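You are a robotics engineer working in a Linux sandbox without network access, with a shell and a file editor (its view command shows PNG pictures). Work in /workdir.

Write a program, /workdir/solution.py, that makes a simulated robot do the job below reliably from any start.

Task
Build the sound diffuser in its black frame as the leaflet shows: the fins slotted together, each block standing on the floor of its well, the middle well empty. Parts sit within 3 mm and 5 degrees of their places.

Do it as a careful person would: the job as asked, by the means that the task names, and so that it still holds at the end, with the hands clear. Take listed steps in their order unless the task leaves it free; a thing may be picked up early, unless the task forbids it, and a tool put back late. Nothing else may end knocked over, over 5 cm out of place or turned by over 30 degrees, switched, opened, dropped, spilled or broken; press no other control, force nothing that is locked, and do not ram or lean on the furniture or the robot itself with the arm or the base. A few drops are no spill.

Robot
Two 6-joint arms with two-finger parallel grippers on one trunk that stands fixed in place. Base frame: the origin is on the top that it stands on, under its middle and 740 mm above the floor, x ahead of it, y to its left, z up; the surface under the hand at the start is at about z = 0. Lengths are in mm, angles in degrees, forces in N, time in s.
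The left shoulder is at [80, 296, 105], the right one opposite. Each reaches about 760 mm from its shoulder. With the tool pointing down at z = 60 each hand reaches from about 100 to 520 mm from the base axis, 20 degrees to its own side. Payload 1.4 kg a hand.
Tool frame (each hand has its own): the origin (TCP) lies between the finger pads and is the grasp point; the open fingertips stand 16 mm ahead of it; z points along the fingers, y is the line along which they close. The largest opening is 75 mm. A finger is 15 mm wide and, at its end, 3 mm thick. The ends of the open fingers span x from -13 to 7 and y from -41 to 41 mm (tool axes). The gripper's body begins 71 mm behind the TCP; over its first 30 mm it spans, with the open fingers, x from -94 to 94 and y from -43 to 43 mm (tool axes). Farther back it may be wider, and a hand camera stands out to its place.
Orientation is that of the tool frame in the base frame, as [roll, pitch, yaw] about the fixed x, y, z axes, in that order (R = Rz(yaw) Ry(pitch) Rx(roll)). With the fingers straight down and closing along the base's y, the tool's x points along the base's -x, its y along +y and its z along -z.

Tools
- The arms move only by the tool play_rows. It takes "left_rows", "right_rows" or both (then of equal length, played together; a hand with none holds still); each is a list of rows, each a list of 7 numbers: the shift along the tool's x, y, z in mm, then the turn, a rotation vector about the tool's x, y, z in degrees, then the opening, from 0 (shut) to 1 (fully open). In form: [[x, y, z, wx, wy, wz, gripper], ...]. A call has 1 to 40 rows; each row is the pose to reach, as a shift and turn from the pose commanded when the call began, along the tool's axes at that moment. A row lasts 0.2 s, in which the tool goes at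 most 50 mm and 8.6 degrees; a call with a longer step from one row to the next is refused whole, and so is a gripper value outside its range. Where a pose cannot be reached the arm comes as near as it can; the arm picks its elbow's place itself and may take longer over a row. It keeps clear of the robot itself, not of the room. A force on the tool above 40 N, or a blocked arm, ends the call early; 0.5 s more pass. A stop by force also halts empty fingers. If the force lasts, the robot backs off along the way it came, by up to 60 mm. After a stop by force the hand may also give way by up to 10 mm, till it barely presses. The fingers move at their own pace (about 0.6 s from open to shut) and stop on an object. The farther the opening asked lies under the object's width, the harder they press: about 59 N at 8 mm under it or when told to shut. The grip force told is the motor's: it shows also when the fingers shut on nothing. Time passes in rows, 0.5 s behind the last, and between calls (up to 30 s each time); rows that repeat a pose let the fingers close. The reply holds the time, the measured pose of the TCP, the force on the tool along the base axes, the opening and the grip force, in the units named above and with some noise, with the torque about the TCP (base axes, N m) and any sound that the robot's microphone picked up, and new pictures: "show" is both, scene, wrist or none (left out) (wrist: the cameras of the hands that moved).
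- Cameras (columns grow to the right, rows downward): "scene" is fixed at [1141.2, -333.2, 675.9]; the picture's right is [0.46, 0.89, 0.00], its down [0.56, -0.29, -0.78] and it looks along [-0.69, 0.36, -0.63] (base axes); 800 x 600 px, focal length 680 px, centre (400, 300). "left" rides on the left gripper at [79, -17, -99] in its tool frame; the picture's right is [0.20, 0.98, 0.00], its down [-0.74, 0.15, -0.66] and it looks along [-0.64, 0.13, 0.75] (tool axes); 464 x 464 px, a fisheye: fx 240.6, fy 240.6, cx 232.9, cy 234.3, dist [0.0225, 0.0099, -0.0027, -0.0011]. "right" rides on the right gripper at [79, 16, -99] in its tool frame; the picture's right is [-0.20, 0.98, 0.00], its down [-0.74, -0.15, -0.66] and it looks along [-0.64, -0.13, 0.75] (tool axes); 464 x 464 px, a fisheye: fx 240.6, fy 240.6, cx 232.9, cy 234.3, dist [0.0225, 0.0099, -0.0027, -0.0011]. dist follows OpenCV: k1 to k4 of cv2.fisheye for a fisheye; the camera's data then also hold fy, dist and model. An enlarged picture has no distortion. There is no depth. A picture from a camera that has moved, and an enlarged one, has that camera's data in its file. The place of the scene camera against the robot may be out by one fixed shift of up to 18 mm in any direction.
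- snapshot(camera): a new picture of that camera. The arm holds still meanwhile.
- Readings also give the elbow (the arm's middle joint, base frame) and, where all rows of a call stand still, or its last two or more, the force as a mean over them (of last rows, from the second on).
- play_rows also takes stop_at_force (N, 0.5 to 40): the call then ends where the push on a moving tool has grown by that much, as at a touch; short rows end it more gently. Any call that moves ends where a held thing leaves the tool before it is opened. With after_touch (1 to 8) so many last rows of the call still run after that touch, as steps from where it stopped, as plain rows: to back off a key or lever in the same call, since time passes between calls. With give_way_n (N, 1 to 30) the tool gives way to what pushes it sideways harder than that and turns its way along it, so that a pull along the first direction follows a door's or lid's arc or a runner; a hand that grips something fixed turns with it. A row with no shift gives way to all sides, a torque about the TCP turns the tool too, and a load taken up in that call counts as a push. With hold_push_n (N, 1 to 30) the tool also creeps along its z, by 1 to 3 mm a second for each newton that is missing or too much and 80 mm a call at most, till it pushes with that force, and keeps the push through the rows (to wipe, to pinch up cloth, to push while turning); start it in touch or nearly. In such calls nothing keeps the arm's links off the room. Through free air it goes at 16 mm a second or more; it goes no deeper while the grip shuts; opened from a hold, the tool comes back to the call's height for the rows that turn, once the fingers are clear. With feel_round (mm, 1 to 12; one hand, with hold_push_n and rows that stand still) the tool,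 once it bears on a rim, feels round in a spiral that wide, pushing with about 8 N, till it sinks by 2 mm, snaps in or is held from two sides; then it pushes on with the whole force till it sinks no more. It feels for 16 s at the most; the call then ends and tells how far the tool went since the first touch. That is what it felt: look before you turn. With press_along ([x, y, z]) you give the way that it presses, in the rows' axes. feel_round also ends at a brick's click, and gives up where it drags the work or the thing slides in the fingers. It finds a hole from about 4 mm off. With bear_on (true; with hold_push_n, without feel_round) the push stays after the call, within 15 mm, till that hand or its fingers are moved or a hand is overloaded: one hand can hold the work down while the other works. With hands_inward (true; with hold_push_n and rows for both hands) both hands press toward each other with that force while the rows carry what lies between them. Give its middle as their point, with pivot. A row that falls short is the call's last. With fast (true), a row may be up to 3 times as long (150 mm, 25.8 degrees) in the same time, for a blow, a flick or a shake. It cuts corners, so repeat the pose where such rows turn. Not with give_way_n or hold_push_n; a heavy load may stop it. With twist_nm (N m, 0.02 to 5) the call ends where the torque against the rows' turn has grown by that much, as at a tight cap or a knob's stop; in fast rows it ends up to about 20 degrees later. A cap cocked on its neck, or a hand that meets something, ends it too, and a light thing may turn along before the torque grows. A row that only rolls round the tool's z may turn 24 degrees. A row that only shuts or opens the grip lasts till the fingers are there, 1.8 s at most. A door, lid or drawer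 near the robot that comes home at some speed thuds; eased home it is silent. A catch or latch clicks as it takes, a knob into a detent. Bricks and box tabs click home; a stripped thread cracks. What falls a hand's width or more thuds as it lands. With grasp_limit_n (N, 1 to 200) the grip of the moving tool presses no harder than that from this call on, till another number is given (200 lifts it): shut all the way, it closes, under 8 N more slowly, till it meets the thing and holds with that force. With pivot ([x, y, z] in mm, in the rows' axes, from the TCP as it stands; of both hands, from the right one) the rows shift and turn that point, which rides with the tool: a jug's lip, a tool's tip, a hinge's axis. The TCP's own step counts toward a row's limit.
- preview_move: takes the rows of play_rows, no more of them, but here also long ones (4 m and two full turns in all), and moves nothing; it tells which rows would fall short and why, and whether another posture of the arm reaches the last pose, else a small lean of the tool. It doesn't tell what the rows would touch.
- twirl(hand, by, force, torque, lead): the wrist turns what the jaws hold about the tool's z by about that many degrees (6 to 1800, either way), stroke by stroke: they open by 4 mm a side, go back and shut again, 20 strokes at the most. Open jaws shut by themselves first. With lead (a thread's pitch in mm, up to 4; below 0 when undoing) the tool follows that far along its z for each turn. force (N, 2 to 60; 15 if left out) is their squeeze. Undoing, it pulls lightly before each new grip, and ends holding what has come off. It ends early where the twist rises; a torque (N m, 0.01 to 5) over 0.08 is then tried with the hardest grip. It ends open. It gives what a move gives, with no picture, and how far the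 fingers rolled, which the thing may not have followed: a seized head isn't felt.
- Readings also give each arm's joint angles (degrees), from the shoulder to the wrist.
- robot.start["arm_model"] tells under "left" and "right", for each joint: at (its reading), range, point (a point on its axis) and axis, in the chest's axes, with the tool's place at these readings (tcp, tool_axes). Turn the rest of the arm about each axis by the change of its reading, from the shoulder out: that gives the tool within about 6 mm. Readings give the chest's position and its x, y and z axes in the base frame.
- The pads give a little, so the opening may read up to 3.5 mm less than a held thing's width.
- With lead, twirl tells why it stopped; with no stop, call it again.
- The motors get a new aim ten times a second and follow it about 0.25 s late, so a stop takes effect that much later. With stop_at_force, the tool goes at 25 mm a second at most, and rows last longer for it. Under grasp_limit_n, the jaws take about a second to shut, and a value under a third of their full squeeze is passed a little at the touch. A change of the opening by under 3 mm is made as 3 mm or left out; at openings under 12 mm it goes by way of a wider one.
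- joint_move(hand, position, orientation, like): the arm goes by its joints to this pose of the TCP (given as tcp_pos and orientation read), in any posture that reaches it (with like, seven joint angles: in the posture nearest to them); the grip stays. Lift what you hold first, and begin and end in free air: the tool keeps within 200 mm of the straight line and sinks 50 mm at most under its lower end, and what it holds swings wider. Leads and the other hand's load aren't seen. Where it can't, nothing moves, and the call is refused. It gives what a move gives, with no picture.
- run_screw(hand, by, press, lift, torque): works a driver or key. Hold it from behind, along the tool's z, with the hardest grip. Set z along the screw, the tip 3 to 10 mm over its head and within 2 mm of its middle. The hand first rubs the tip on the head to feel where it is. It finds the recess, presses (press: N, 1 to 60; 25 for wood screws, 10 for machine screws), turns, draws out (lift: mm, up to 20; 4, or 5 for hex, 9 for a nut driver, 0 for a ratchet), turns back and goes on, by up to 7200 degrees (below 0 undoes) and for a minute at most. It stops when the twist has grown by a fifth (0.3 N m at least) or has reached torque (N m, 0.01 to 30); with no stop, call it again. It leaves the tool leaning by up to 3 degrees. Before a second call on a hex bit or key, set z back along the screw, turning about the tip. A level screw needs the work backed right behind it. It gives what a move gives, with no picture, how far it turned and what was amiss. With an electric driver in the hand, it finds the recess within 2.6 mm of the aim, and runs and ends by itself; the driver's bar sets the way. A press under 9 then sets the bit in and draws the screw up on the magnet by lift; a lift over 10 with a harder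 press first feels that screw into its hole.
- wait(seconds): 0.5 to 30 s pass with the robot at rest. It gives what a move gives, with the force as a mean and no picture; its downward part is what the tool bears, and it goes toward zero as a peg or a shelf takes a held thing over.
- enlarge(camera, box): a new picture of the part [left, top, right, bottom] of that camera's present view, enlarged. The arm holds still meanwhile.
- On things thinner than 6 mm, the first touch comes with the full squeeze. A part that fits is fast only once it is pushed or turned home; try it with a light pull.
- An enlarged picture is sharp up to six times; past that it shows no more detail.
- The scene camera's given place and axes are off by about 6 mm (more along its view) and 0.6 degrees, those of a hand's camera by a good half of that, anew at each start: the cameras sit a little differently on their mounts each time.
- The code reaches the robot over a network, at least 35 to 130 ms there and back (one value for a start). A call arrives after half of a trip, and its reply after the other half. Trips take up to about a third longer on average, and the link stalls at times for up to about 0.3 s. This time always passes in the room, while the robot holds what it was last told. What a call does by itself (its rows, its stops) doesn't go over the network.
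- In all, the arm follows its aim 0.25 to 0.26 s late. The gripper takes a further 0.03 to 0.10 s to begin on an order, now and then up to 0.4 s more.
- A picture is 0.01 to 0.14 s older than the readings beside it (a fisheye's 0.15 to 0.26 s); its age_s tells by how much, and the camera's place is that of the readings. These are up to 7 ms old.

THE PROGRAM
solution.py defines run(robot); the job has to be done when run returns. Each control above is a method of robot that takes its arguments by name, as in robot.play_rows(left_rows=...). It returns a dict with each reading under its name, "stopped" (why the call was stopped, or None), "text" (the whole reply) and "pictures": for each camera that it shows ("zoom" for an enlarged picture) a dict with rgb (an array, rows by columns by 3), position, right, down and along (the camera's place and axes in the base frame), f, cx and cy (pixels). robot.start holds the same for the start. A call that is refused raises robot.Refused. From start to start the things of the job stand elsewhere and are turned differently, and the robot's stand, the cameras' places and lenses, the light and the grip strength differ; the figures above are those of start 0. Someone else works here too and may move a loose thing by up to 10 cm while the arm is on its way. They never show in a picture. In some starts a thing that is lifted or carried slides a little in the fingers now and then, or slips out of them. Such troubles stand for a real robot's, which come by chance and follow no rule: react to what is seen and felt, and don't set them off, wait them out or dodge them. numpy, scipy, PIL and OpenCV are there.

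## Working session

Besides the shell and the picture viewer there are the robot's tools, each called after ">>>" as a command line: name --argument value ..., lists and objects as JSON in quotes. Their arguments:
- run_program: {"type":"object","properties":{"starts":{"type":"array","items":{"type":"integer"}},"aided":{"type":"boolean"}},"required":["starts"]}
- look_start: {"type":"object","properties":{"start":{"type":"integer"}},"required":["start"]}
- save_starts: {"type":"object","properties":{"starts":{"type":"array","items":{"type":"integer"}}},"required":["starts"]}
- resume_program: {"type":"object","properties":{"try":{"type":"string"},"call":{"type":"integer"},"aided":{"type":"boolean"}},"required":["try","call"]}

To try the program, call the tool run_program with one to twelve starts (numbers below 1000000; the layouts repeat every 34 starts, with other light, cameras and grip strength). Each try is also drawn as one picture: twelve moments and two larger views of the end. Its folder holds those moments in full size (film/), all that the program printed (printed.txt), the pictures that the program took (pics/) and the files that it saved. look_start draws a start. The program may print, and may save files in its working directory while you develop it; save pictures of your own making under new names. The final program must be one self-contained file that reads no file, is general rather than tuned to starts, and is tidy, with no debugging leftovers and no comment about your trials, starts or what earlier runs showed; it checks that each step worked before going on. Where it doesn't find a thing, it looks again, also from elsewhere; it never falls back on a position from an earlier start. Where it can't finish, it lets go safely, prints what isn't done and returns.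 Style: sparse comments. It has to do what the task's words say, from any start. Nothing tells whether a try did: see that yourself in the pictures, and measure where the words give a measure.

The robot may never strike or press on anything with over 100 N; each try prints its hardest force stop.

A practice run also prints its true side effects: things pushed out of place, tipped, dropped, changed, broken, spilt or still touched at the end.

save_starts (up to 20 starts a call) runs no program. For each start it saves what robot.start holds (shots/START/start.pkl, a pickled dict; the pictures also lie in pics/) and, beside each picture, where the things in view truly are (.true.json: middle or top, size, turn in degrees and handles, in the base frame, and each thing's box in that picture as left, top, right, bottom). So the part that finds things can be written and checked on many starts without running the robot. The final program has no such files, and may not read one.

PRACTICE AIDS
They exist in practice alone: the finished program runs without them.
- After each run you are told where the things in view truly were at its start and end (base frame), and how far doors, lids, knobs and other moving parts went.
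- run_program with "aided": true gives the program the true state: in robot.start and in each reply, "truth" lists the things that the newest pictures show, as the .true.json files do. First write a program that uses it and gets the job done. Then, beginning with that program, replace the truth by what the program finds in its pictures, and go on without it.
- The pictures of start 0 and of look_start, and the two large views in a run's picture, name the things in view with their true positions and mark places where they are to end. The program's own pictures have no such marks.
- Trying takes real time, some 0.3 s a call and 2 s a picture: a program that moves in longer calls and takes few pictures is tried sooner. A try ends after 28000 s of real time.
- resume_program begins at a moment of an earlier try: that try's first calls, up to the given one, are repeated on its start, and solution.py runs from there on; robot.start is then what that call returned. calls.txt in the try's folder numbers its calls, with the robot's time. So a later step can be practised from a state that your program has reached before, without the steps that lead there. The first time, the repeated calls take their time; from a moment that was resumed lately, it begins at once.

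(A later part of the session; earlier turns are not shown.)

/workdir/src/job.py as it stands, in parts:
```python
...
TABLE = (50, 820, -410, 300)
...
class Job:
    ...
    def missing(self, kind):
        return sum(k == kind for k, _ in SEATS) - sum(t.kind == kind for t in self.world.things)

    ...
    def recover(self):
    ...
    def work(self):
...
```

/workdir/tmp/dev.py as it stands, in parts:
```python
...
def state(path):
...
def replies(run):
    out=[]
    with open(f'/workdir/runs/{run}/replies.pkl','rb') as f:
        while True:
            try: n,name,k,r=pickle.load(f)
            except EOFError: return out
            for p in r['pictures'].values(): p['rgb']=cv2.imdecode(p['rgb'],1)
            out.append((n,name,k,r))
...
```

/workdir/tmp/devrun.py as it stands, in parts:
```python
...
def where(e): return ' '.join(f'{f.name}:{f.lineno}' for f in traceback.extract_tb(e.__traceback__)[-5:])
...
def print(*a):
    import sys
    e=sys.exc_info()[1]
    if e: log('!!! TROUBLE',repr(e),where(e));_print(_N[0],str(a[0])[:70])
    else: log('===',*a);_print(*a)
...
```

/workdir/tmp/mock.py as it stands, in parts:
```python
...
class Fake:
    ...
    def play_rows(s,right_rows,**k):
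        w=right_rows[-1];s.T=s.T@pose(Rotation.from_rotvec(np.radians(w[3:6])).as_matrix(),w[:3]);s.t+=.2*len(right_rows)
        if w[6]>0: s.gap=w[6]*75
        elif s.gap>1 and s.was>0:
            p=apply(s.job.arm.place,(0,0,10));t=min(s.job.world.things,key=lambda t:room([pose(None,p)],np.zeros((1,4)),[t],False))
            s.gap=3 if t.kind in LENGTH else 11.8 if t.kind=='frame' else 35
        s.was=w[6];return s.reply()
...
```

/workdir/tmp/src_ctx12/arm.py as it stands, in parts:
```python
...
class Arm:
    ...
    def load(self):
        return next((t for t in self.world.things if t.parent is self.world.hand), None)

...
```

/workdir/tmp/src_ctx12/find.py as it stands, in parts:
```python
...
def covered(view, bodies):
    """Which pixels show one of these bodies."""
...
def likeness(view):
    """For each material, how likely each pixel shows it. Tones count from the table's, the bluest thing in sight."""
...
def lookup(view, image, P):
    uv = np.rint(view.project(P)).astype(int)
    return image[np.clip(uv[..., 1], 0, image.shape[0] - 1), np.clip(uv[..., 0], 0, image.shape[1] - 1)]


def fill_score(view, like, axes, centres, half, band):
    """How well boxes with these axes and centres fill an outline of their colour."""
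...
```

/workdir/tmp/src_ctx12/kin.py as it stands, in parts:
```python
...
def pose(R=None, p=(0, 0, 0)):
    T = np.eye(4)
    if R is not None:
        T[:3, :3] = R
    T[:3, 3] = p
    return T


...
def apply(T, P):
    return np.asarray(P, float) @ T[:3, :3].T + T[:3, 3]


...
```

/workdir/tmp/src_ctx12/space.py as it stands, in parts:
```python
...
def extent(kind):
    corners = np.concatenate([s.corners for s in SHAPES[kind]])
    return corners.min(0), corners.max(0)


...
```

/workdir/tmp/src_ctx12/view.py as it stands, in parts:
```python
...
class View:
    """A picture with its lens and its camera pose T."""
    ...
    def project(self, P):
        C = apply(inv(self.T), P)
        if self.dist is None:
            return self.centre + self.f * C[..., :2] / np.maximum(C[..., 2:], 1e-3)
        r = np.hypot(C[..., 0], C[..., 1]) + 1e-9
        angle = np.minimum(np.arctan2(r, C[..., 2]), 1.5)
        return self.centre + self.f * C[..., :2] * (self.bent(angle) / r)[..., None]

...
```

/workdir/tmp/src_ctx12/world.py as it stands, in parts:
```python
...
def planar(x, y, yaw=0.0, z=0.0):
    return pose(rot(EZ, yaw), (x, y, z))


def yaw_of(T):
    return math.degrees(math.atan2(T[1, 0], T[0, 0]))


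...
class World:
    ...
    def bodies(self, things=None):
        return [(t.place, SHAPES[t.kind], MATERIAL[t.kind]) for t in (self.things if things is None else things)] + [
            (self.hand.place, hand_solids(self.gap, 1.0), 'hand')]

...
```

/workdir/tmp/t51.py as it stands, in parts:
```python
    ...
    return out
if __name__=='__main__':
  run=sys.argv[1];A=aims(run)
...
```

>>> run_program --starts '[189,191,168,150]' --aided true

```text
start 189: the program ran to its end; ended at 374 s after 194 calls; force stops 0; side effects: none; picture: runs/054_start189/film.png
truly, at the start (base frame, mm): diffuser frame middle [504.0, -17.0, 18.0], turned 11.0 degrees; long fin middle [760.0, 37.0, 22.0], turned 0.0 degrees; long fin middle [760.0, 75.0, 22.0], turned 0.0 degrees; short fin middle [760.0, -115.0, 22.0], turned 0.0 degrees; short fin middle [760.0, -77.0, 22.0], turned 0.0 degrees; short fin middle [760.0, -39.0, 22.0], turned 0.0 degrees; short fin middle [760.0, -1.0, 22.0], turned 0.0 degrees; maple diffuser block middle [340.0, -141.0, 25.0], turned -12.0 degrees; maple diffuser block middle [254.0, -92.0, 25.0], turned 12.0 degrees; maple diffuser block middle [154.0, -85.0, 25.0], turned 37.0 degrees; maple diffuser block middle [338.0, -63.0, 25.0], turned 12.0 degrees; bamboo diffuser block middle [267.0, -164.0, 34.0], turned -10.0 degrees; bamboo diffuser block middle [272.0, -22.0, 34.0], turned -10.0 degrees; bamboo diffuser block middle [84.0, -72.0, 34.0], turned -23.0 degrees; padauk diffuser block middle [337.0, 14.0, 43.0], turned 3.0 degrees; padauk diffuser block middle [259.0, 38.0, 43.0], turned 7.0 degrees
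truly, at the end (base frame, mm): diffuser frame middle [485.0, -219.0, 18.0], turned -9.0 degrees; long fin middle [488.0, -199.0, 35.0], turned -9.0 degrees; long fin middle [670.0, 110.0, 2.0], turned 8.0 degrees; short fin middle [760.0, -115.0, 22.0], turned 0.0 degrees; short fin middle [760.0, -77.0, 22.0], turned 0.0 degrees; short fin middle [760.0, -39.0, 22.0], turned 0.0 degrees; short fin middle [760.0, -1.0, 22.0], turned 0.0 degrees; maple diffuser block middle [340.0, -141.0, 25.0], turned -12.0 degrees; maple diffuser block middle [254.0, -92.0, 25.0], turned 12.0 degrees; maple diffuser block middle [154.0, -85.0, 25.0], turned 37.0 degrees; maple diffuser block middle [338.0, -63.0, 25.0], turned 12.0 degrees; bamboo diffuser block middle [267.0, -164.0, 34.0], turned -10.0 degrees; bamboo diffuser block middle [272.0, -22.0, 34.0], turned -10.0 degrees; bamboo diffuser block middle [84.0, -72.0, 34.0], turned -23.0 degrees; padauk diffuser block middle [337.0, 14.0, 43.0], turned 3.0 degrees; padauk diffuser block middle [259.0, 38.0, 43.0], turned 7.0 degrees
65 Setback: the fingers missed a fin
84 Setback: no long part is to be seen
102 Setback: no long part is to be seen
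120 Setback: no long part is to be seen
138 Setback: no long part is to be seen
156 Setback: no long part is to be seen
174 Setback: no long part is to be seen
192 Setback: no long part is to be seen
Not done. Parts still to be placed: 1 long, 4 short, 4 maple, 3 bamboo, 3 padauk, 4 walnut

start 191: the program ran to its end; ended at 831 s after 432 calls; force stops 0; side effects: none; picture: runs/054_start191/film.png
truly, at the start (base frame, mm): diffuser frame middle [513.0, -79.0, 18.0], turned 7.0 degrees; long fin middle [760.0, 37.0, 22.0], turned 0.0 degrees; long fin middle [760.0, 75.0, 22.0], turned 0.0 degrees; short fin middle [760.0, -115.0, 22.0], turned 0.0 degrees; short fin middle [760.0, -77.0, 22.0], turned 0.0 degrees; short fin middle [760.0, -39.0, 22.0], turned 0.0 degrees; short fin middle [760.0, -1.0, 22.0], turned 0.0 degrees; maple diffuser block middle [459.0, -231.0, 25.0], turned -16.0 degrees; maple diffuser block middle [324.0, -180.0, 25.0], turned -10.0 degrees; maple diffuser block middle [310.0, -108.0, 25.0], turned 2.0 degrees; maple diffuser block middle [344.0, -52.0, 25.0], turned -1.0 degrees; bamboo diffuser block middle [263.0, -41.0, 34.0], turned 13.0 degrees; bamboo diffuser block middle [202.0, -56.0, 34.0], turned -6.0 degrees; bamboo diffuser block middle [115.0, -62.0, 34.0], turned -2.0 degrees; padauk diffuser block middle [328.0, 31.0, 43.0], turned -12.0 degrees; padauk diffuser block middle [308.0, 95.0, 43.0], turned -11.0 degrees
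truly, at the end (base frame, mm): diffuser frame middle [482.0, -216.0, 18.0], turned -12.0 degrees; long fin middle [487.0, -196.0, 35.0], turned -12.0 degrees; long fin middle [478.0, -236.0, 35.0], turned -12.0 degrees; short fin middle [543.0, -229.0, 35.0], turned 78.0 degrees; short fin middle [503.0, -221.0, 35.0], turned 78.0 degrees; short fin middle [463.0, -212.0, 35.0], turned 78.0 degrees; short fin middle [778.0, -1.0, 22.0], turned 0.0 degrees; maple diffuser block middle [221.0, -150.0, 25.0], turned 40.0 degrees; maple diffuser block middle [324.0, -180.0, 25.0], turned -10.0 degrees; maple diffuser block middle [310.0, -108.0, 25.0], turned 2.0 degrees; maple diffuser block middle [344.0, -52.0, 25.0], turned -1.0 degrees; bamboo diffuser block middle [263.0, -41.0, 34.0], turned 13.0 degrees; padauk diffuser block middle [328.0, 31.0, 43.0], turned -12.0 degrees; padauk diffuser block middle [308.0, 95.0, 43.0], turned -11.0 degrees; padauk diffuser block middle [217.0, 60.0, 43.0], turned -9.0 degrees; walnut diffuser block middle [94.0, 57.0, 52.0], turned 26.0 degrees
75 Setback: stopped in row 8 (right hand): the held thing left the tool; 
98 Setback: stopped in row 8 (right hand): the held thing left the tool; 
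121 Setback: stopped in row 11 (right hand): the held thing left the tool;
287 Setback: stopped in row 6 (right hand): the held thing left the tool; 
310 Setback: stopped in row 6 (right hand): the held thing left the tool; 
334 Setback: stopped in row 6 (right hand): the held thing left the tool; 
357 Setback: stopped in row 6 (right hand): the held thing left the tool; 
380 Setback: stopped in row 6 (right hand): the held thing left the tool; 
403 Setback: stopped in row 1 (right hand): the held thing left the tool; 
420 Setback: a place is out of reach
430 Setback: a place is out of reach
Not done. Parts still to be placed: 1 short, 4 maple, 3 bamboo, 3 padauk, 4 walnut

start 168: the program ran to its end; ended at 668 s after 350 calls; force stops 0; side effects: none; picture: runs/054_start168/film.png
truly, at the start (base frame, mm): diffuser frame middle [518.0, -51.0, 18.0], turned -2.0 degrees; long fin middle [760.0, 37.0, 22.0], turned 0.0 degrees; long fin middle [760.0, 75.0, 22.0], turned 0.0 degrees; short fin middle [760.0, -115.0, 22.0], turned 0.0 degrees; short fin middle [760.0, -77.0, 22.0], turned 0.0 degrees; short fin middle [760.0, -39.0, 22.0], turned 0.0 degrees; short fin middle [760.0, -1.0, 22.0], turned 0.0 degrees; maple diffuser block middle [355.0, -117.0, 25.0], turned 29.0 degrees; maple diffuser block middle [341.0, -198.0, 25.0], turned 14.0 degrees; maple diffuser block middle [265.0, -147.0, 25.0], turned -6.0 degrees; maple diffuser block middle [314.0, -51.0, 25.0], turned 7.0 degrees; bamboo diffuser block middle [251.0, -26.0, 34.0], turned -9.0 degrees; bamboo diffuser block middle [194.0, -43.0, 34.0], turned -4.0 degrees; bamboo diffuser block middle [101.0, -129.0, 34.0], turned 0.0 degrees; padauk diffuser block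 middle [339.0, 20.0, 43.0], turned 11.0 degrees; padauk diffuser block middle [260.0, 76.0, 43.0], turned 7.0 degrees
truly, at the end (base frame, mm): diffuser frame middle [485.0, -221.0, 18.0], turned -9.0 degrees; long fin middle [488.0, -200.0, 35.0], turned -9.0 degrees; long fin middle [482.0, -241.0, 35.0], turned -9.0 degrees; short fin middle [546.0, -231.0, 35.0], turned 81.0 degrees; short fin middle [506.0, -224.0, 35.0], turned 81.0 degrees; short fin middle [701.0, -53.0, 15.0], turned -28.0 degrees; short fin middle [691.0, -5.0, 15.0], turned -15.0 degrees; maple diffuser block middle [240.0, -244.0, 25.0], turned 15.0 degrees; maple diffuser block middle [315.0, -229.0, 25.0], turned 14.0 degrees; maple diffuser block middle [265.0, -147.0, 25.0], turned -6.0 degrees; maple diffuser block middle [314.0, -51.0, 25.0], turned 7.0 degrees; bamboo diffuser block middle [251.0, -26.0, 34.0], turned -9.0 degrees; bamboo diffuser block middle [194.0, -43.0, 34.0], turned -4.0 degrees; bamboo diffuser block middle [101.0, -129.0, 34.0], turned 0.0 degrees; padauk diffuser block middle [339.0, 20.0, 43.0], turned 11.0 degrees; padauk diffuser block middle [260.0, 76.0, 43.0], turned 7.0 degrees
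202 Setback: the fingers missed a fin
227 Setback: stopped in row 8 (right hand): the held thing left the tool; 
257 Setback: the fingers missed a fin
276 Setback: no short part is to be seen
294 Setback: no short part is to be seen
312 Setback: no short part is to be seen
330 Setback: no short part is to be seen
348 Setback: no short part is to be seen
Not done. Parts still to be placed: 2 short, 4 maple, 3 bamboo, 3 padauk, 4 walnut

start 150: the program ran to its end; ended at 721 s after 381 calls; force stops 0; side effects: none; picture: runs/054_start150/film.png
truly, at the start (base frame, mm): diffuser frame middle [495.0, -33.0, 18.0], turned 2.0 degrees; long fin middle [760.0, 37.0, 22.0], turned 0.0 degrees; long fin middle [760.0, 75.0, 22.0], turned 0.0 degrees; short fin middle [760.0, -115.0, 22.0], turned 0.0 degrees; short fin middle [760.0, -77.0, 22.0], turned 0.0 degrees; short fin middle [760.0, -39.0, 22.0], turned 0.0 degrees; short fin middle [760.0, -1.0, 22.0], turned 0.0 degrees; maple diffuser block middle [399.0, -239.0, 25.0], turned -7.0 degrees; maple diffuser block middle [365.0, -159.0, 25.0], turned 25.0 degrees; maple diffuser block middle [297.0, -107.0, 25.0], turned 8.0 degrees; maple diffuser block middle [333.0, -39.0, 25.0], turned 5.0 degrees; bamboo diffuser block middle [258.0, -52.0, 34.0], turned 4.0 degrees; bamboo diffuser block middle [289.0, -170.0, 34.0], turned -34.0 degrees; bamboo diffuser block middle [109.0, -133.0, 34.0], turned 29.0 degrees; padauk diffuser block middle [338.0, 24.0, 43.0], turned -7.0 degrees; padauk diffuser block middle [252.0, 39.0, 43.0], turned -1.0 degrees
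truly, at the end (base frame, mm): diffuser frame middle [484.0, -213.0, 18.0], turned -12.0 degrees; long fin middle [488.0, -193.0, 35.0], turned -12.0 degrees; long fin middle [480.0, -233.0, 35.0], turned -12.0 degrees; short fin middle [545.0, -226.0, 35.0], turned 78.0 degrees; short fin middle [736.0, -91.0, 17.0], turned -3.0 degrees; short fin middle [504.0, -217.0, 35.0], turned 78.0 degrees; short fin middle [464.0, -209.0, 35.0], turned 78.0 degrees; maple diffuser block middle [211.0, -135.0, 25.0], turned 51.0 degrees; maple diffuser block middle [165.0, -46.0, 25.0], turned 71.0 degrees; maple diffuser block middle [297.0, -107.0, 25.0], turned 8.0 degrees; maple diffuser block middle [333.0, -39.0, 25.0], turned 5.0 degrees; bamboo diffuser block middle [258.0, -52.0, 34.0], turned 4.0 degrees; bamboo diffuser block middle [289.0, -170.0, 34.0], turned -34.0 degrees; bamboo diffuser block middle [109.0, -133.0, 34.0], turned 29.0 degrees; padauk diffuser block middle [338.0, 24.0, 43.0], turned -7.0 degrees; padauk diffuser block middle [252.0, 39.0, 43.0], turned -1.0 degrees
162 Setback: the fingers missed a fin
253 Setback: no short part is to be seen
271 Setback: no short part is to be seen
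289 Setback: no short part is to be seen
307 Setback: no short part is to be seen
325 Setback: no short part is to be seen
343 Setback: no short part is to be seen
361 Setback: no short part is to be seen
379 Setback: no short part is to be seen
Not done. Parts still to be placed: 1 short, 4 maple, 3 bamboo, 3 padauk, 4 walnut
```

```bash
cd /workdir && f(){ awk -v a="^#$2 " -v b="^#$3 " '$0~a{p=1} p{print} $0~b{exit}' runs/$1/log.txt | cut -c1-150; }; f 054_start189 49 65; echo; f 054_start150 149 162
```

```text
#49 t94 play_rows 1  F [-6.4 -1.6  1.2] gap 3.0 57.8 
     line to [ 486.16 -199.97   55.13] miss [ 0.1 -0.1  0.2] [-0.  0. -0.]
#50 t95 play_rows 1  F [-0.1  0.   1.8] gap 16.0 0.0 
#51 t96 play_rows 3  F [-7.2 -0.9 -3. ] gap 16.0 0.1 
     line to [ 487.12 -199.84   93.84] miss [ 0.45  0.25 -0.63] [ 0.    0.19 -0.  ]
#52 look at [ 487.59 -199.57   93.42]
     fit frame q0.57 n665 [0.1  0.14 0.25] [-0.1   0.03 -0.07]
     fit frame? q0.57 n668 [0.09 0.15 0.27] [-0.1   0.03 -0.07]
     fit long q0.67 n157 [-0.36  0.38  0.54] [ 0.32  0.05 -0.03]
     fit long? q0.67 n157 [-0.47  0.42  0.8 ] [ 0.31  0.18 -0.05]
=== saved 52 in
=== fill_grooves long [  0.  -20.5  18. ]
=== draw_fin ('long', array([766.95,  71.8 ,   5.  ]))
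#53 t100 play_rows 12  F [-11.5  -9.1  -1.1] gap 24.0 0.1 
#54 look at [637.21  67.07  56.69]
     fit rack q0.46 n309 [ 0.17  0.17 -0.11] [ 0.   -0.18  0.08]
     fit long q0.51 n32 [-0.36  0.13  0.03] [ 0.02 -0.01  0.07]
#55 t102 play_rows 5  F [-7.1 -3.4 -1. ] gap 24.0 0.0 
     line to [647.71  68.59  43.35] miss [-1.81  3.11  1.27] [ 0.21 -0.08  0.13]
#56 t104 play_rows 7  F [-3.5 -2.3  0.2] gap 24.0 0.1 
     line to [658.71  68.59  38.35] miss [-0.08  0.35  3.3 ] [ 0.44 -0.44 -0.1 ]
#57 t106 play_rows 4  F [-6.1 -2.9  0.2] gap 24.0 0.1 
     crept miss [0.31 0.46 0.19] [0.2  0.12 0.06] stretch 5.4
#58 t107 play_rows 1  F [4.1 4.7 0.6] gap 4.3 57.7 
#59 t110 play_rows 15 [('grasp_limit_n', 20)] F [ 6.2  5.4 -1.8] gap 3.4 16.6 
     line to [574.8   68.85  41.35] miss [ 0.1  -2.3  -5.08] [-0.34  0.5  -0.01]
#60 t113 play_rows 1  F [ 0.  -0.3 -0.5] gap 24.4 0.1 
#61 t115 play_rows 8  F [3.3 2.9 2.1] gap 24.4 0.1 
#62 look at [574.5   73.29  61.89]
     fit rack q0.35 n244 [ 1.01 -0.79  0.15] [-0.01 -0.03  0.25]
     fit long q0.12 n54 [-0.14 -0.88  0.09] [-0.    0.08  0.35]
#63 t118 play_rows 9  F [-6.1 -5.   0.2] gap 24.4 0.0 
     line to [583.77  72.2   29.3 ] miss [-0.84  3.26  2.14] [ 0.38 -0.28  0.19]
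#64 t120 play_rows 7  F [-4.6 -3.1  0.2] gap 24.4 0.1 
     line to [594.77  72.2   24.3 ] miss [-0.05 -0.12  2.37] [ 0.23 -0.23 -0.1 ]
     crept miss [-0.05 -0.12  2.37] [ 0.23 -0.23 -0.1 ] stretch 8.1
#65 t121 play_rows 1  F [-1.2 -0.8  1. ] gap 0.0 39.9 

#149 look at [ 525.78 -229.58   94.46]
     fit frame q0.52 n980 [-0.07  0.02  0.61] [-0.02  0.2   0.08]
     fit frame? q0.52 n976 [-0.08  0.    0.64] [0.   0.2  0.09]
     fit short q0.58 n106 [0.23 0.03 0.03] [-0.02 -0.22  0.04]
     fit short? q0.58 n106 [0.22 0.02 0.13] [ 0.   -0.23  0.04]
=== saved 149 in
=== fill_grooves short [20.5  0.  18. ]
=== draw_fin ('short', array([744.3 , -77.08,   5.  ]))
#150 t274 play_rows 23  F [11.7  5.8  1.7] gap 24.0 0.1 
#151 look at [668.2  -75.92  55.48]
     fit rack q0.48 n441 [ 0.48 -0.66  0.76] [-0.12 -0.2  -0.03]
     fit short q0.44 n44 [ 0.24  0.09 -0.3 ] [-0.   -0.04 -0.02]
#152 t276 play_rows 5  F [-13.1  -5.9  -1.1] gap 24.0 0.1 
     line to [676.71 -76.93  39.46] miss [-0.5   2.89  3.1 ] [ 0.2  -0.29 -0.06]
#153 t278 play_rows 7  F [-1.5 -0.5 -0.5] gap 24.0 0.0 
     line to [687.71 -76.93  34.46] miss [ 0.59 -0.31  1.45] [ 0.16 -0.29 -0.52]
     crept miss [ 0.59 -0.31  1.45] [ 0.16 -0.29 -0.52] stretch 8.2
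#154 t279 play_rows 1  F [-4.9 -1.4 -0.2] gap 3.0 53.1 
#155 t281 play_rows 6 [('grasp_limit_n', 20)] F [11.9  4.7  2. ] gap 3.5 23.0 
     line to [662.78 -76.8   37.46] miss [2.92 0.05 2.25] [ 0.12 -0.55 -0.07]
#156 t282 play_rows 1  F [6.  2.1 0.4] gap 23.5 0.0 
#157 t284 play_rows 5  F [4.6 1.4 2.1] gap 23.5 0.0 
#158 look at [649.6  -77.22  51.1 ]
     fit rack q0.43 n390 [-0.41 -0.22  0.67] [-0.02 -0.14  0.01]
     fit short q0.10 n53 [2.24 0.22 0.06] [-0.04  0.07 -0.14]
#159 t286 play_rows 6  F [-9.7 -3.4 -1.1] gap 23.5 0.1 
     line to [662.16 -76.89  34.21] miss [1.63 4.69 4.26] [ 0.62 -1.26  0.17]
#160 t288 play_rows 7  F [6.2 4.1 1.5] gap 23.5 0.1 
     line to [673.16 -76.89  29.21] miss [1.73 1.64 5.14] [ 0.48 -0.74 -0.05]
#161 t290 play_rows 4  F [7.5 3.8 3.6] gap 23.5 0.1 
     crept miss [ 0.09  0.72 -4.26] [ 0.09  0.06 -0.06] stretch 9.5
#162 t291 play_rows 1  F [-4.6 -1.4  0.6] gap 0.0 35.5 
```

```bash
cd /workdir && ls runs/054_start189/v0[1-6]*.jpg runs/054_start150/v1[4-7]*.jpg | xargs -n1 basename | tr '\n' ' '
```

```text
v141.jpg v143.jpg v145.jpg v149.jpg v151.jpg v158.jpg v169.jpg v171.jpg v173.jpg v175.jpg v177.jpg v179.jpg v011.jpg v017.jpg v019.jpg v026.jpg v032.jpg v037.jpg v041.jpg v044.jpg v046.jpg v048.jpg v052.jpg v054.jpg v062.jpg 
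```

```bash
cd /workdir && python - <<'E'
import cv2,numpy as np
F=['054_start189/v054','054_start189/v062','054_start150/v151','054_start150/v158']
ims=[cv2.imread(f'runs/{f}.jpg')[150:620,180:780] for f in F]
cv2.imwrite('tmp/a.jpg',np.vstack([np.hstack(ims[:2]),np.hstack(ims[2:])]))
E
```

```text
(no output)
```

View /workdir/tmp/a.jpg

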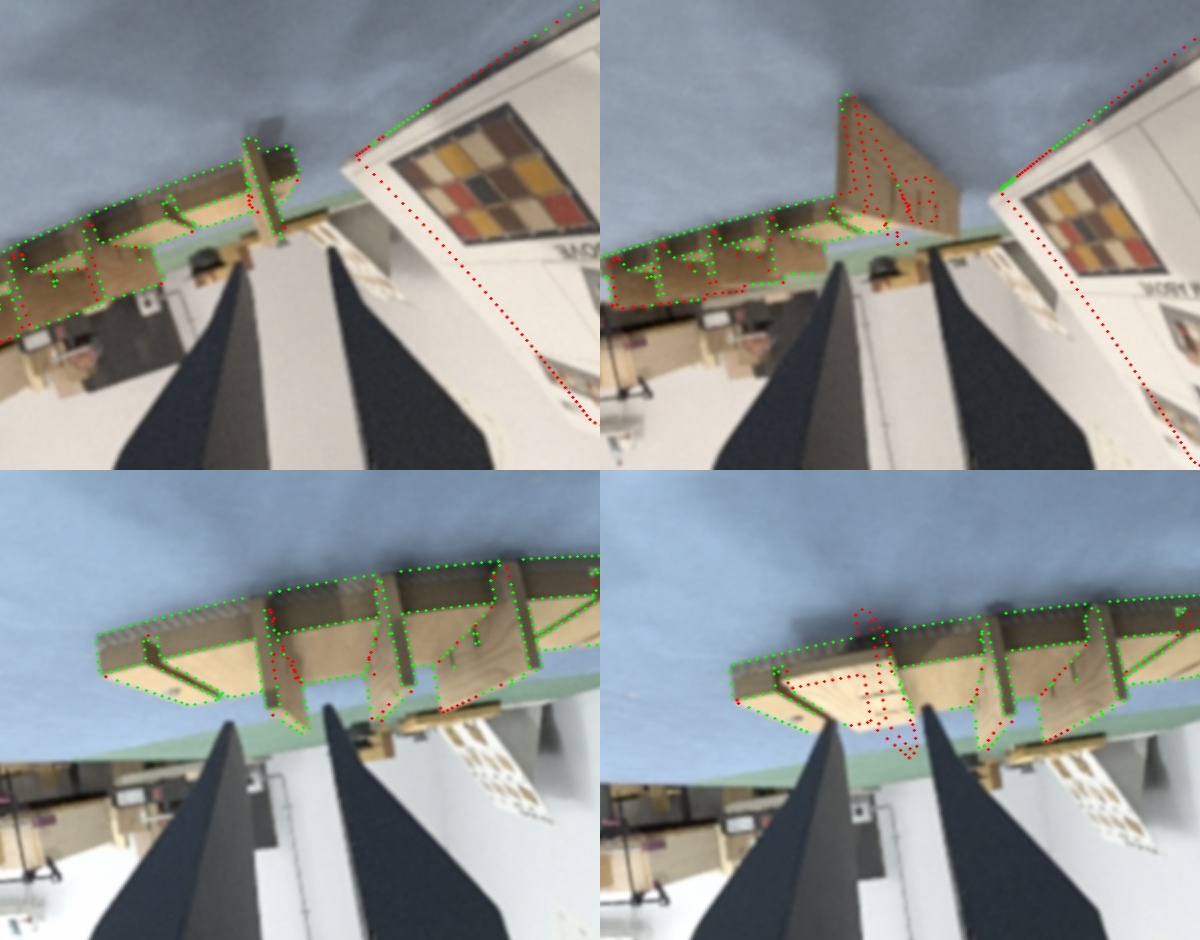

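```bash
cd /workdir && cat > solution.py <<'E'
import numpy as np,cv2
def run(robot):
    ims=[]
    def shot():
        r=robot.snapshot(camera='right');a=cv2.resize(np.asarray(r['pictures']['right']['rgb'],np.uint8)[60:320,110:370][::-1,::-1],(464,464),interpolation=cv2.INTER_CUBIC)
        print([(t['centre'],t.get('turn')) for t in r.get('truth',[]) if 'short' in t['name'] and t['centre'][0]>650])
        ims.append(a[:,:,::-1])
    shot()
    robot.play_rows(right_rows=[[0,0,0,0,0,0,24/75]],grasp_limit_n=200);shot()
    robot.wait(seconds=1);shot()
    cv2.imwrite('dbg.jpg',np.hstack(ims))
E
```

```text
(no output)
```

>>> resume_program --try "054_start150" --call 155 --aided true

```text
start 150: the program ran to its end; ended at 284 s after 5 calls; force stops 0; side effects: df short2 is still touched; picture: runs/055_start150/film.png
truly, at the start (base frame, mm): diffuser frame middle [495.0, -33.0, 18.0], turned 2.0 degrees; long fin middle [760.0, 37.0, 22.0], turned 0.0 degrees; long fin middle [760.0, 75.0, 22.0], turned 0.0 degrees; short fin middle [760.0, -115.0, 22.0], turned 0.0 degrees; short fin middle [760.0, -77.0, 22.0], turned 0.0 degrees; short fin middle [760.0, -39.0, 22.0], turned 0.0 degrees; short fin middle [760.0, -1.0, 22.0], turned 0.0 degrees; maple diffuser block middle [399.0, -239.0, 25.0], turned -7.0 degrees; maple diffuser block middle [365.0, -159.0, 25.0], turned 25.0 degrees; maple diffuser block middle [297.0, -107.0, 25.0], turned 8.0 degrees; maple diffuser block middle [333.0, -39.0, 25.0], turned 5.0 degrees; bamboo diffuser block middle [258.0, -52.0, 34.0], turned 4.0 degrees; bamboo diffuser block middle [289.0, -170.0, 34.0], turned -34.0 degrees; bamboo diffuser block middle [109.0, -133.0, 34.0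], turned 29.0 degrees; padauk diffuser block middle [338.0, 24.0, 43.0], turned -7.0 degrees; padauk diffuser block middle [252.0, 39.0, 43.0], turned -1.0 degrees
truly, at the end (base frame, mm): diffuser frame middle [484.0, -213.0, 18.0], turned -12.0 degrees; long fin middle [488.0, -193.0, 35.0], turned -12.0 degrees; short fin middle [545.0, -226.0, 35.0], turned 78.0 degrees; short fin middle [747.0, -81.0, 31.0], turned -1.0 degrees; short fin middle [760.0, -39.0, 22.0], turned 0.0 degrees; short fin middle [760.0, -1.0, 22.0], turned 0.0 degrees; maple diffuser block middle [211.0, -135.0, 25.0], turned 51.0 degrees; maple diffuser block middle [165.0, -46.0, 25.0], turned 71.0 degrees; maple diffuser block middle [297.0, -107.0, 25.0], turned 8.0 degrees; maple diffuser block middle [333.0, -39.0, 25.0], turned 5.0 degrees; bamboo diffuser block middle [258.0, -52.0, 34.0], turned 4.0 degrees; bamboo diffuser block middle [289.0, -170.0, 34.0], turned -34.0 degrees; bamboo diffuser block middle [109.0, -133.0, 34.0], turned 29.0 degrees; padauk diffuser block middle [338.0, 24.0, 43.0], turned -7.0 degrees; padauk diffuser block middle [252.0, 39.0, 43.0], turned -1.0 degrees; padauk diffuser block middle [187.0, 47.0, 43.0], turned 12.0 degrees
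[([746.0, -75.0, 33.0], None), ([760.0, -39.0, 22.0], None), ([760.0, -1.0, 22.0], None)]
[([747.0, -81.0, 31.0], None), ([760.0, -39.0, 22.0], None), ([760.0, -1.0, 22.0], None)]
[([747.0, -81.0, 31.0], None), ([760.0, -39.0, 22.0], None), ([760.0, -1.0, 22.0], None)]
```

View /workdir/runs/055_start150/dbg.jpg

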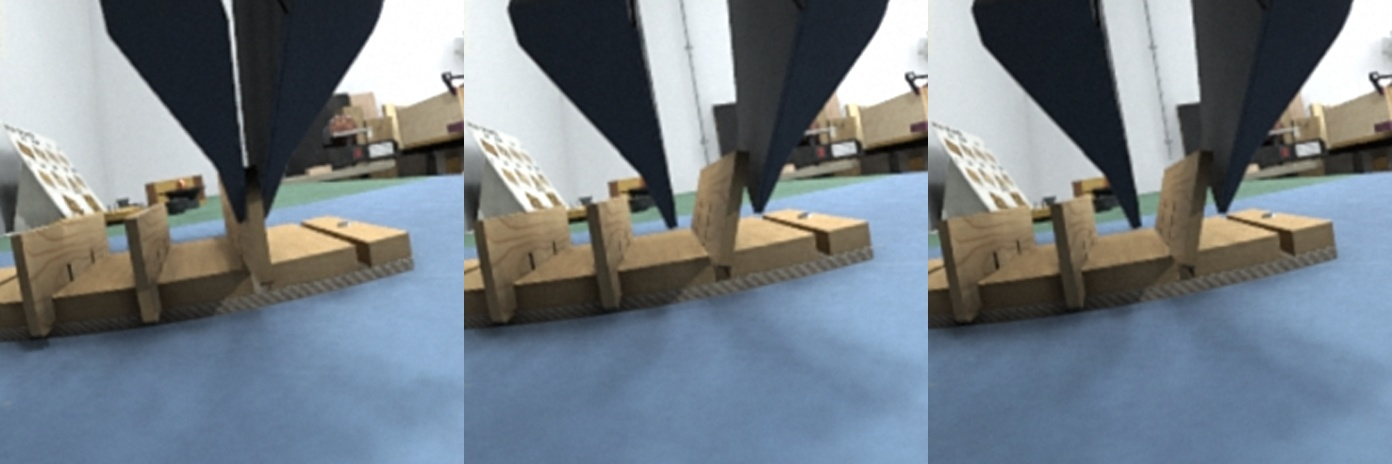

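```bash
cd /workdir && cp -r src tmp/src_twostage && cp tmp/src_ctx12/*.py src/
cat tmp/survtest.py; cat tmp/t82.py | head -40; ls runs/054_start189/state* runs/054_start150/state* runs/054_start168/state* | xargs -n1 basename | tr '\n' ' '; grep -n "saved.*\(trouble\|survey\)" runs/054_start{189,150,168}/log.txt | cut -d/ -f2- | awk -F: '{print $1,$3}' | sed 's/log.txt === saved//' | tr '\n' ';'
```

```text
"""replay the first survey of recorded runs through solution.py"""
import sys,os,pickle,cv2,time
os.makedirs('/tmp/smoke',exist_ok=True);os.chdir('/tmp/smoke')
g={};exec(compile(open('/workdir/solution.py').read(),'solution.py','exec'),g);g['DRAW']=False
for run in sys.argv[1:]:
    R=[]
    with open(f'/workdir/runs/{run}/replies.pkl','rb') as f:
        while len(R)<14:
            try: n,name,k,r=pickle.load(f)
            except EOFError: break
            for p in r['pictures'].values(): p['rgb']=cv2.imdecode(p['rgb'],1)
            R.append(r)
    class Robot:
        Refused=type('Refused',(Exception,),{});start=R[0];i=0
        def __getattr__(s,name):
            def call(**k): s.i+=1;return R[s.i]
            return call
    t=time.time();job=g['Job'](g['Counter'](Robot()));g['park_left'](job.arm.robot)
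    try: job.survey()
    except g['Trouble'] as e: print(run,'TROUBLE',e);continue
    print(run,'missing',[k for k in [*g['LENGTH'],*g['HEIGHT']] for _ in range(job.missing(k))],'frame',job.frame.place[:2,3],'leaflet',len(job.loose('leaflet')),f'{time.time()-t:.0f}s')
"""t82.py STATE N SEED: lay a block at random and plan the rest"""
__name__='x';exec(open('/workdir/tmp/mock.py').read())
path,n,seed=sys.argv[1],int(sys.argv[2]),int(sys.argv[3]);rng=np.random.default_rng(seed);bad=0
for i in range(n):
    job=state(path);job.arm.robot=r=Fake(job);job.arm.lead*=0;job.arm.aim=job.world.q.copy();r.T=chain(job.arm.aim)[0]
    kind=job.empty_seats()[0][0];b=job.loose(kind)[0] if kind in HEIGHT else rng.choice(job.loose(*HEIGHT))
    while True:
        T=planar(rng.uniform(40,690),rng.uniform(-385,240),rng.uniform(0,360))@lying(b.kind)
        if room([T],balls(shell(b.kind)),job.world.others(b),False)>1 and math.dist(T[:2,3],SHOULDER[:2])>110: break
    b.T=T;c=apply(T,(0,0,HEIGHT[b.kind]/2))
    class Done(Exception): pass
    def release(part,*a):
        Job.release(job,part,*a)
        if part is b: raise Done
    job.release=release
    try: job.work()
    except Done: pass
    except Exception as e: bad+=1;print(b.kind,c[:2].round(),'r',round(math.dist(c[:2],SHOULDER[:2])),'rel yaw',round((math.degrees(math.atan2(T[1,2],T[0,2]))-bearing(c)+90)%180-90),str(e)[:45],' '.join(f'{f.name}' for f in traceback.extract_tb(e.__traceback__)[-3:]),flush=True)
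print('bad',bad,'of',n)
state009.pkl state073.pkl state110.pkl state149.pkl state162.pkl state173.pkl state217.pkl state253.pkl state263.pkl state271.pkl state281.pkl state289.pkl state299.pkl state307.pkl state317.pkl state325.pkl state335.pkl state343.pkl state353.pkl state361.pkl state371.pkl state009.pkl state073.pkl state112.pkl state150.pkl state186.pkl state202.pkl state213.pkl state227.pkl state238.pkl state257.pkl state268.pkl state276.pkl state286.pkl state294.pkl state304.pkl state312.pkl state322.pkl state330.pkl state340.pkl state009.pkl state052.pkl state065.pkl state076.pkl state084.pkl state094.pkl state102.pkl state112.pkl state120.pkl state130.pkl state138.pkl state148.pkl state156.pkl state166.pkl state174.pkl state184.pkl 054_start189/ 9 survey;054_start189/ 65 trouble;054_start189/ 76 survey;054_start189/ 84 trouble;054_start189/ 94 survey;054_start189/ 102 trouble;054_start189/ 112 survey;054_start189/ 120 trouble;054_start189/ 130 survey;054_start189/ 138 trouble;054_start189/ 148 survey;054_start189/ 156 trouble;054_start189/ 166 survey;054_start189/ 174 trouble;054_start189/ 184 survey;054_start150/ 9 survey;054_start150/ 162 trouble;054_start150/ 173 survey;054_start150/ 253 trouble;054_start150/ 263 survey;054_start150/ 271 trouble;054_start150/ 281 survey;054_start150/ 289 trouble;054_start150/ 299 survey;054_start150/ 307 trouble;054_start150/ 317 survey;054_start150/ 325 trouble;054_start150/ 335 survey;054_start150/ 343 trouble;054_start150/ 353 survey;054_start150/ 361 trouble;054_start150/ 371 survey;054_start168/ 9 survey;054_start168/ 202 trouble;054_start168/ 213 survey;054_start168/ 227 trouble;054_start168/ 238 survey;054_start168/ 257 trouble;054_start168/ 268 survey;054_start168/ 276 trouble;054_start168/ 286 survey;054_start168/ 294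 trouble;054_start168/ 304 survey;054_start168/ 312 trouble;054_start168/ 322 survey;054_start168/ 330 trouble;054_start168/ 340 survey;
```

```bash
cd /workdir && cat > tmp/grab.py <<'E'
"""grab.py RUN CALL: replay a recover()+work() from a 'trouble' state with the run's own code; keep sights and things"""
import sys,os,pickle,cv2
os.makedirs('/tmp/smoke',exist_ok=True);os.chdir('/tmp/smoke')
run,call=sys.argv[1],int(sys.argv[2])
g={};exec(compile(open(f'/workdir/runs/{run}/solution.py').read(),'solution.py','exec'),g);g['DRAW']=False
R={}
with open(f'/workdir/runs/{run}/replies.pkl','rb') as f:
    while True:
        try: n,name,k,r=pickle.load(f)
        except EOFError: break
        if call<=n<call+30:
            for p in r['pictures'].values(): p['rgb']=cv2.imdecode(p['rgb'],1)
            R[n]=r
class Robot:
    Refused=type('Refused',(Exception,),{});start=R[call];i=call
    def __getattr__(s,name):
        def c(**k): s.i+=1;return R[s.i]
        return c
job=g['load'](Robot(),f'{run}/state{call:03d}.pkl')
pics=[];_v=g['World'].view
def view(self,pic):
    v=_v(self,pic);v.pic=pic;v.hand=self.hand.place;v.gap=self.gap;return v
g['World'].view=view
try: job.recover();job.work()
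except g['Trouble'] as e: print(e)
g['save'](job);n=job.arm.robot.n
os.system(f'cp state{n:03d}.pkl /workdir/tmp/fallen_{run}.state')
pickle.dump([(v.pic,v.T,h,v.hand,v.gap) for v,l,h in job.sights],open(f'/workdir/tmp/fallen_{run}.pkl','wb'));print(run,len(job.sights))
E
python tmp/grab.py 054_start189 84; python tmp/grab.py 054_start150 253; python tmp/grab.py 054_start168 276; grep "saved.*trouble" runs/051_start189/log.txt | head -3;  python tmp/grab.py 051_start189 78
```

```text
no long part is to be seen
054_start189 7
no short part is to be seen
054_start150 7
no short part is to be seen
054_start168 7
=== saved 23 trouble
=== saved 78 trouble
=== saved 96 trouble
no long part is to be seen
051_start189 7
```

```bash
cd /workdir && cat > tmp/fal.py <<'E'
exec(open('/workdir/tmp/dev.py').read())
def fallen(run):
    job=state(f'../tmp/fallen_{run}.state');job.sights=[]
    for pic,T,h,hand,gap in pickle.load(open(f'/workdir/tmp/fallen_{run}.pkl','rb')):
        v=View(pic);v.T=T;v.hand,v.gap=hand,gap;job.sights.append((v,likeness(v),h))
    return job
RUNS=['054_start189','054_start150','054_start168','051_start189']
E
cat > tmp/t96.py <<'E'
exec(open('/workdir/tmp/fal.py').read())
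rows=[]
for run in RUNS:
    job=fallen(run);row=[]
    for k in (2,5):
        v,l,h=job.sights[k];c=np.int32(v.project(apply(job.rack.place,(-60,0,10))));s=70 if k==2 else 150
        c=np.clip(c,s,464-s);cut=lambda a:cv2.resize(a[c[1]-s:c[1]+s,c[0]-s:c[0]+s],(330,330),interpolation=cv2.INTER_CUBIC)
        known=covered(v,job.world.bodies()[:-1])|h
        L=np.dstack([l['maple'],l['fin'],l['walnut']+l['bamboo']])*np.where(known,.45,1)[...,None]
        row+=[cut(np.uint8(v.rgb[:,:,::-1])),cut(np.uint8(255*L.clip(0,1)))]
    rows.append(np.hstack(row))
cv2.imwrite('tmp/a.jpg',np.vstack(rows))
E
python tmp/t96.py
```

```text
(no output)
```

View /workdir/tmp/a.jpg

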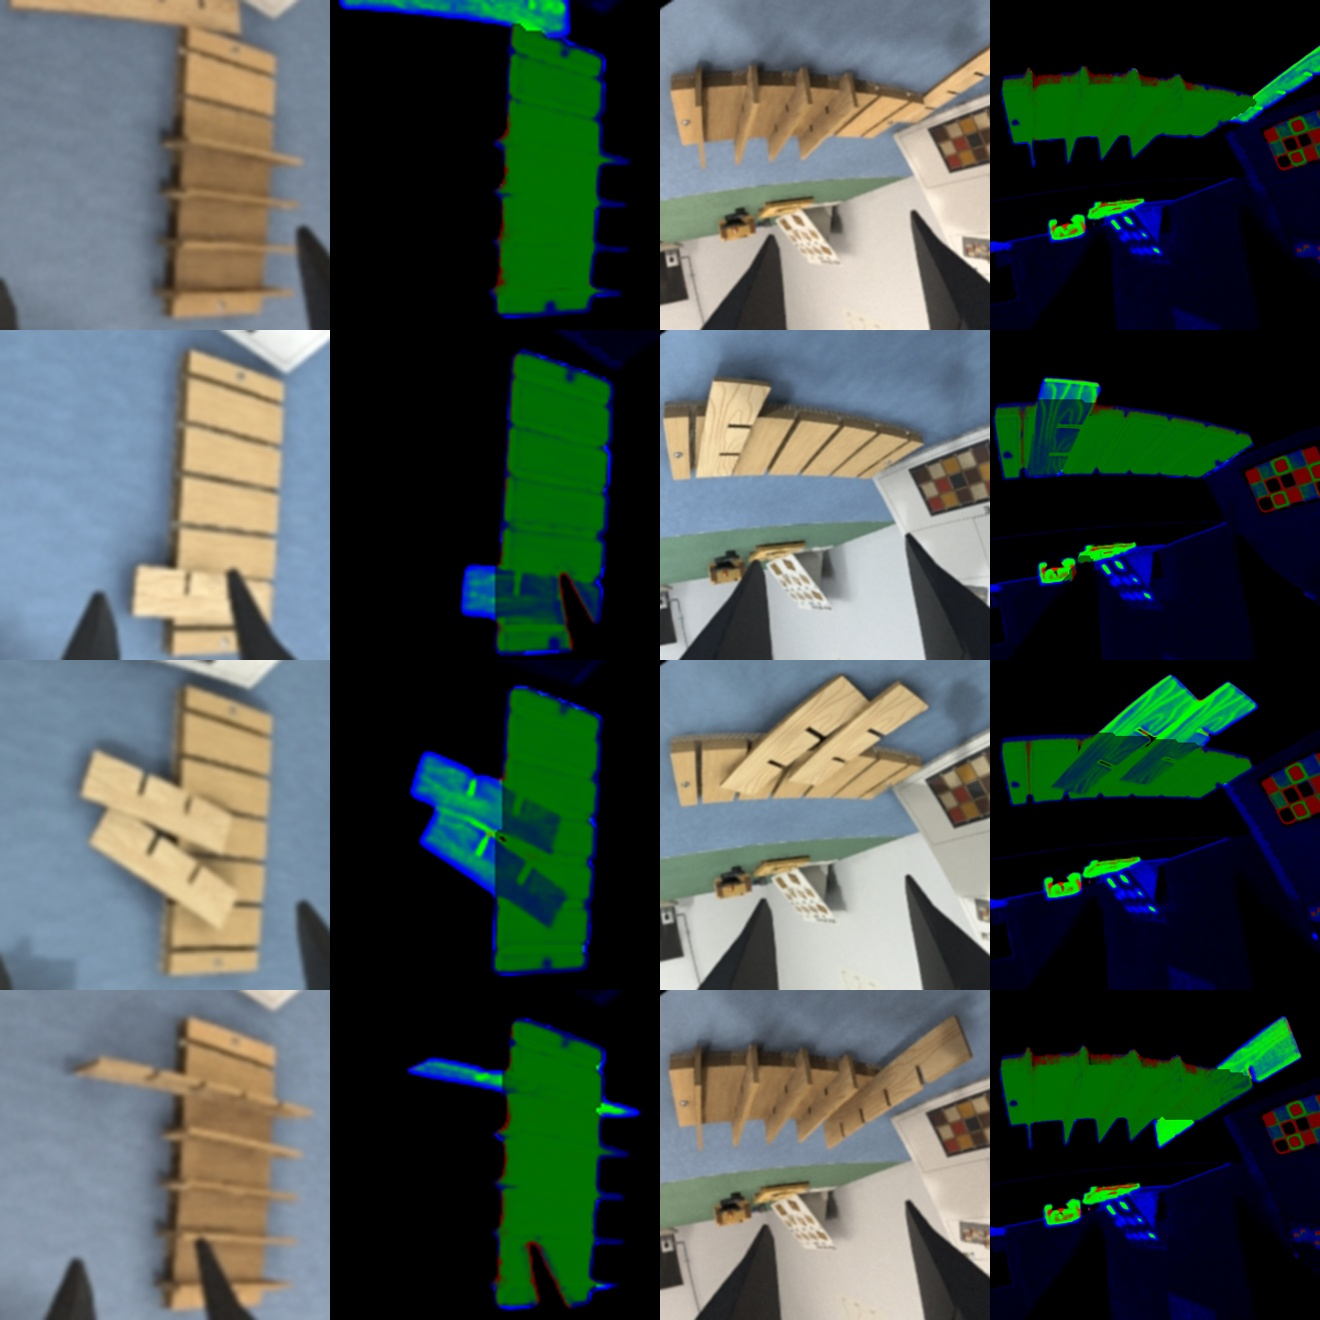

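```bash
cd /workdir && cat > tmp/t97.py <<'E'
exec(open('/workdir/tmp/fal.py').read())
import time
def spot_tumbled(sights, size, area, seed=0):
    rng, half = np.random.default_rng(seed), np.array(size) / 2
    grid = np.mgrid[area[0]:area[1]:8, area[2]:area[3]:8, half.min():150:8].reshape(3, -1).T
    votes = sum(lookup(view, cv2.blur(like, (9, 9)), grid) for view, like in sights)
    centres = np.repeat(grid[np.argsort(-votes)[:300]], 40, 0)
    turns = Rotation.from_quat(rng.standard_normal((len(centres), 4)))
    centres = centres + turns.apply(rng.uniform(-1, 1, centres.shape) * (half - half.min()))
    lever = np.sqrt(half @ half - half ** 2)
    for step in (10, 8, 8, 6, 6, 5, 5, 4, 4, 3, 3, 2, 1.5, 1, 0):
        score = np.mean([fill_score(view, like, turns.as_matrix(), centres, half, max(step, 3.5)) for view, like in sights], 0)
        best = np.repeat(np.argsort(-score)[:100], 15)
        centres = centres[best] + rng.normal(0, step / 2, (len(best), 3))
        turns = turns[best] * Rotation.from_rotvec(rng.normal(0, step / lever, (len(best), 3)))
    return score.max(), pose(turns[0].as_matrix(), centres[0]) @ planar(0, 0, 0, -half[2])
def describe(T):
    if T[0,0]<0: T=T@planar(0,0,180)
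    return apply(T,(0,0,17)).round(),'yaw',round(yaw_of(T)),'pitch',round(math.degrees(math.asin(T[2,0]))),'roll',round(math.degrees(math.atan2(T[2,1],T[2,2])))
if __name__=='__main__':
  for run in RUNS:
    job=fallen(run);w=job.world;kind='long' if job.missing('long') else 'short'
    known=w.bodies([t for t in w.things if t is not job.frame])[:-1]
    S=[(v,np.where(h|covered(v,known),np.float32(.4),l['fin']+l['maple'])) for v,l,h in job.sights[:6]]
    for seed in range(3):
        t=time.time();s,T=spot_tumbled(S,np.ptp(extent(kind),axis=0),TABLE,seed);print(run,kind,round(s,2),*describe(T),round(time.time()-t,1))
E
python tmp/t97.py
```

```text
054_start189 long 0.72 [674. 106.   5.] yaw 10 pitch -1 roll -99 2.0
054_start189 long 0.72 [676. 108.   4.] yaw 10 pitch -1 roll 78 1.9
054_start189 long 0.73 [677. 109.   3.] yaw 10 pitch -1 roll 79 1.9
054_start150 short 0.68 [704. -81. -16.] yaw 10 pitch -39 roll 99 1.8
054_start150 short 0.68 [705. -81. -18.] yaw 11 pitch -38 roll 98 1.8
054_start150 short 0.68 [704. -82. -17.] yaw 9 pitch -38 roll 95 1.8
054_start168 short 0.65 [705.   7. -16.] yaw -5 pitch -22 roll -79 1.8
054_start168 short 0.65 [708.   9. -20.] yaw -5 pitch -23 roll 108 1.9
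054_start168 short 0.65 [705.   8. -17.] yaw -6 pitch -23 roll 109 1.9
051_start189 long 0.68 [726.  30.  32.] yaw 1 pitch -3 roll -179 1.9
051_start189 long 0.68 [726.  30.  31.] yaw 1 pitch -2 roll 0 1.9
051_start189 long 0.68 [726.  30.  32.] yaw 1 pitch -2 roll 1 1.9
```

```bash
cd /workdir && python - <<'E'
s=open('tmp/t97.py').read()
s=s.replace("        score = np.mean([fill_score","        centres[:, 2] = np.maximum(centres[:, 2], np.abs(turns.as_matrix()[:, 2]) @ half)\n        score = np.mean([fill_score")
open('tmp/t97.py','w').write(s)
E
python tmp/t97.py
```

```text
054_start189 long 0.72 [674. 106.   6.] yaw 10 pitch -1 roll 83 2.0
054_start189 long 0.72 [674. 106.   6.] yaw 10 pitch -1 roll 85 2.0
054_start189 long 0.72 [674. 107.   6.] yaw 10 pitch -1 roll 86 1.9
054_start150 short 0.62 [726. -84.  14.] yaw 4 pitch 4 roll -79 1.9
054_start150 short 0.62 [731. -84.  10.] yaw 3 pitch 4 roll -81 1.9
054_start150 short 0.61 [724. -84.  16.] yaw 4 pitch 4 roll 99 2.0
054_start168 short 0.61 [643. -25.  38.] yaw 66 pitch -28 roll -114 1.9
054_start168 short 0.61 [644. -25.  37.] yaw 65 pitch -27 roll 71 2.0
054_start168 short 0.62 [644. -25.  37.] yaw 65 pitch -27 roll -111 2.0
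051_start189 long 0.68 [726.  30.  32.] yaw 1 pitch -3 roll 180 2.1
051_start189 long 0.68 [727.  30.  32.] yaw 1 pitch -3 roll -1 2.0
051_start189 long 0.68 [725.  30.  32.] yaw 1 pitch -2 roll -1 2.1
```

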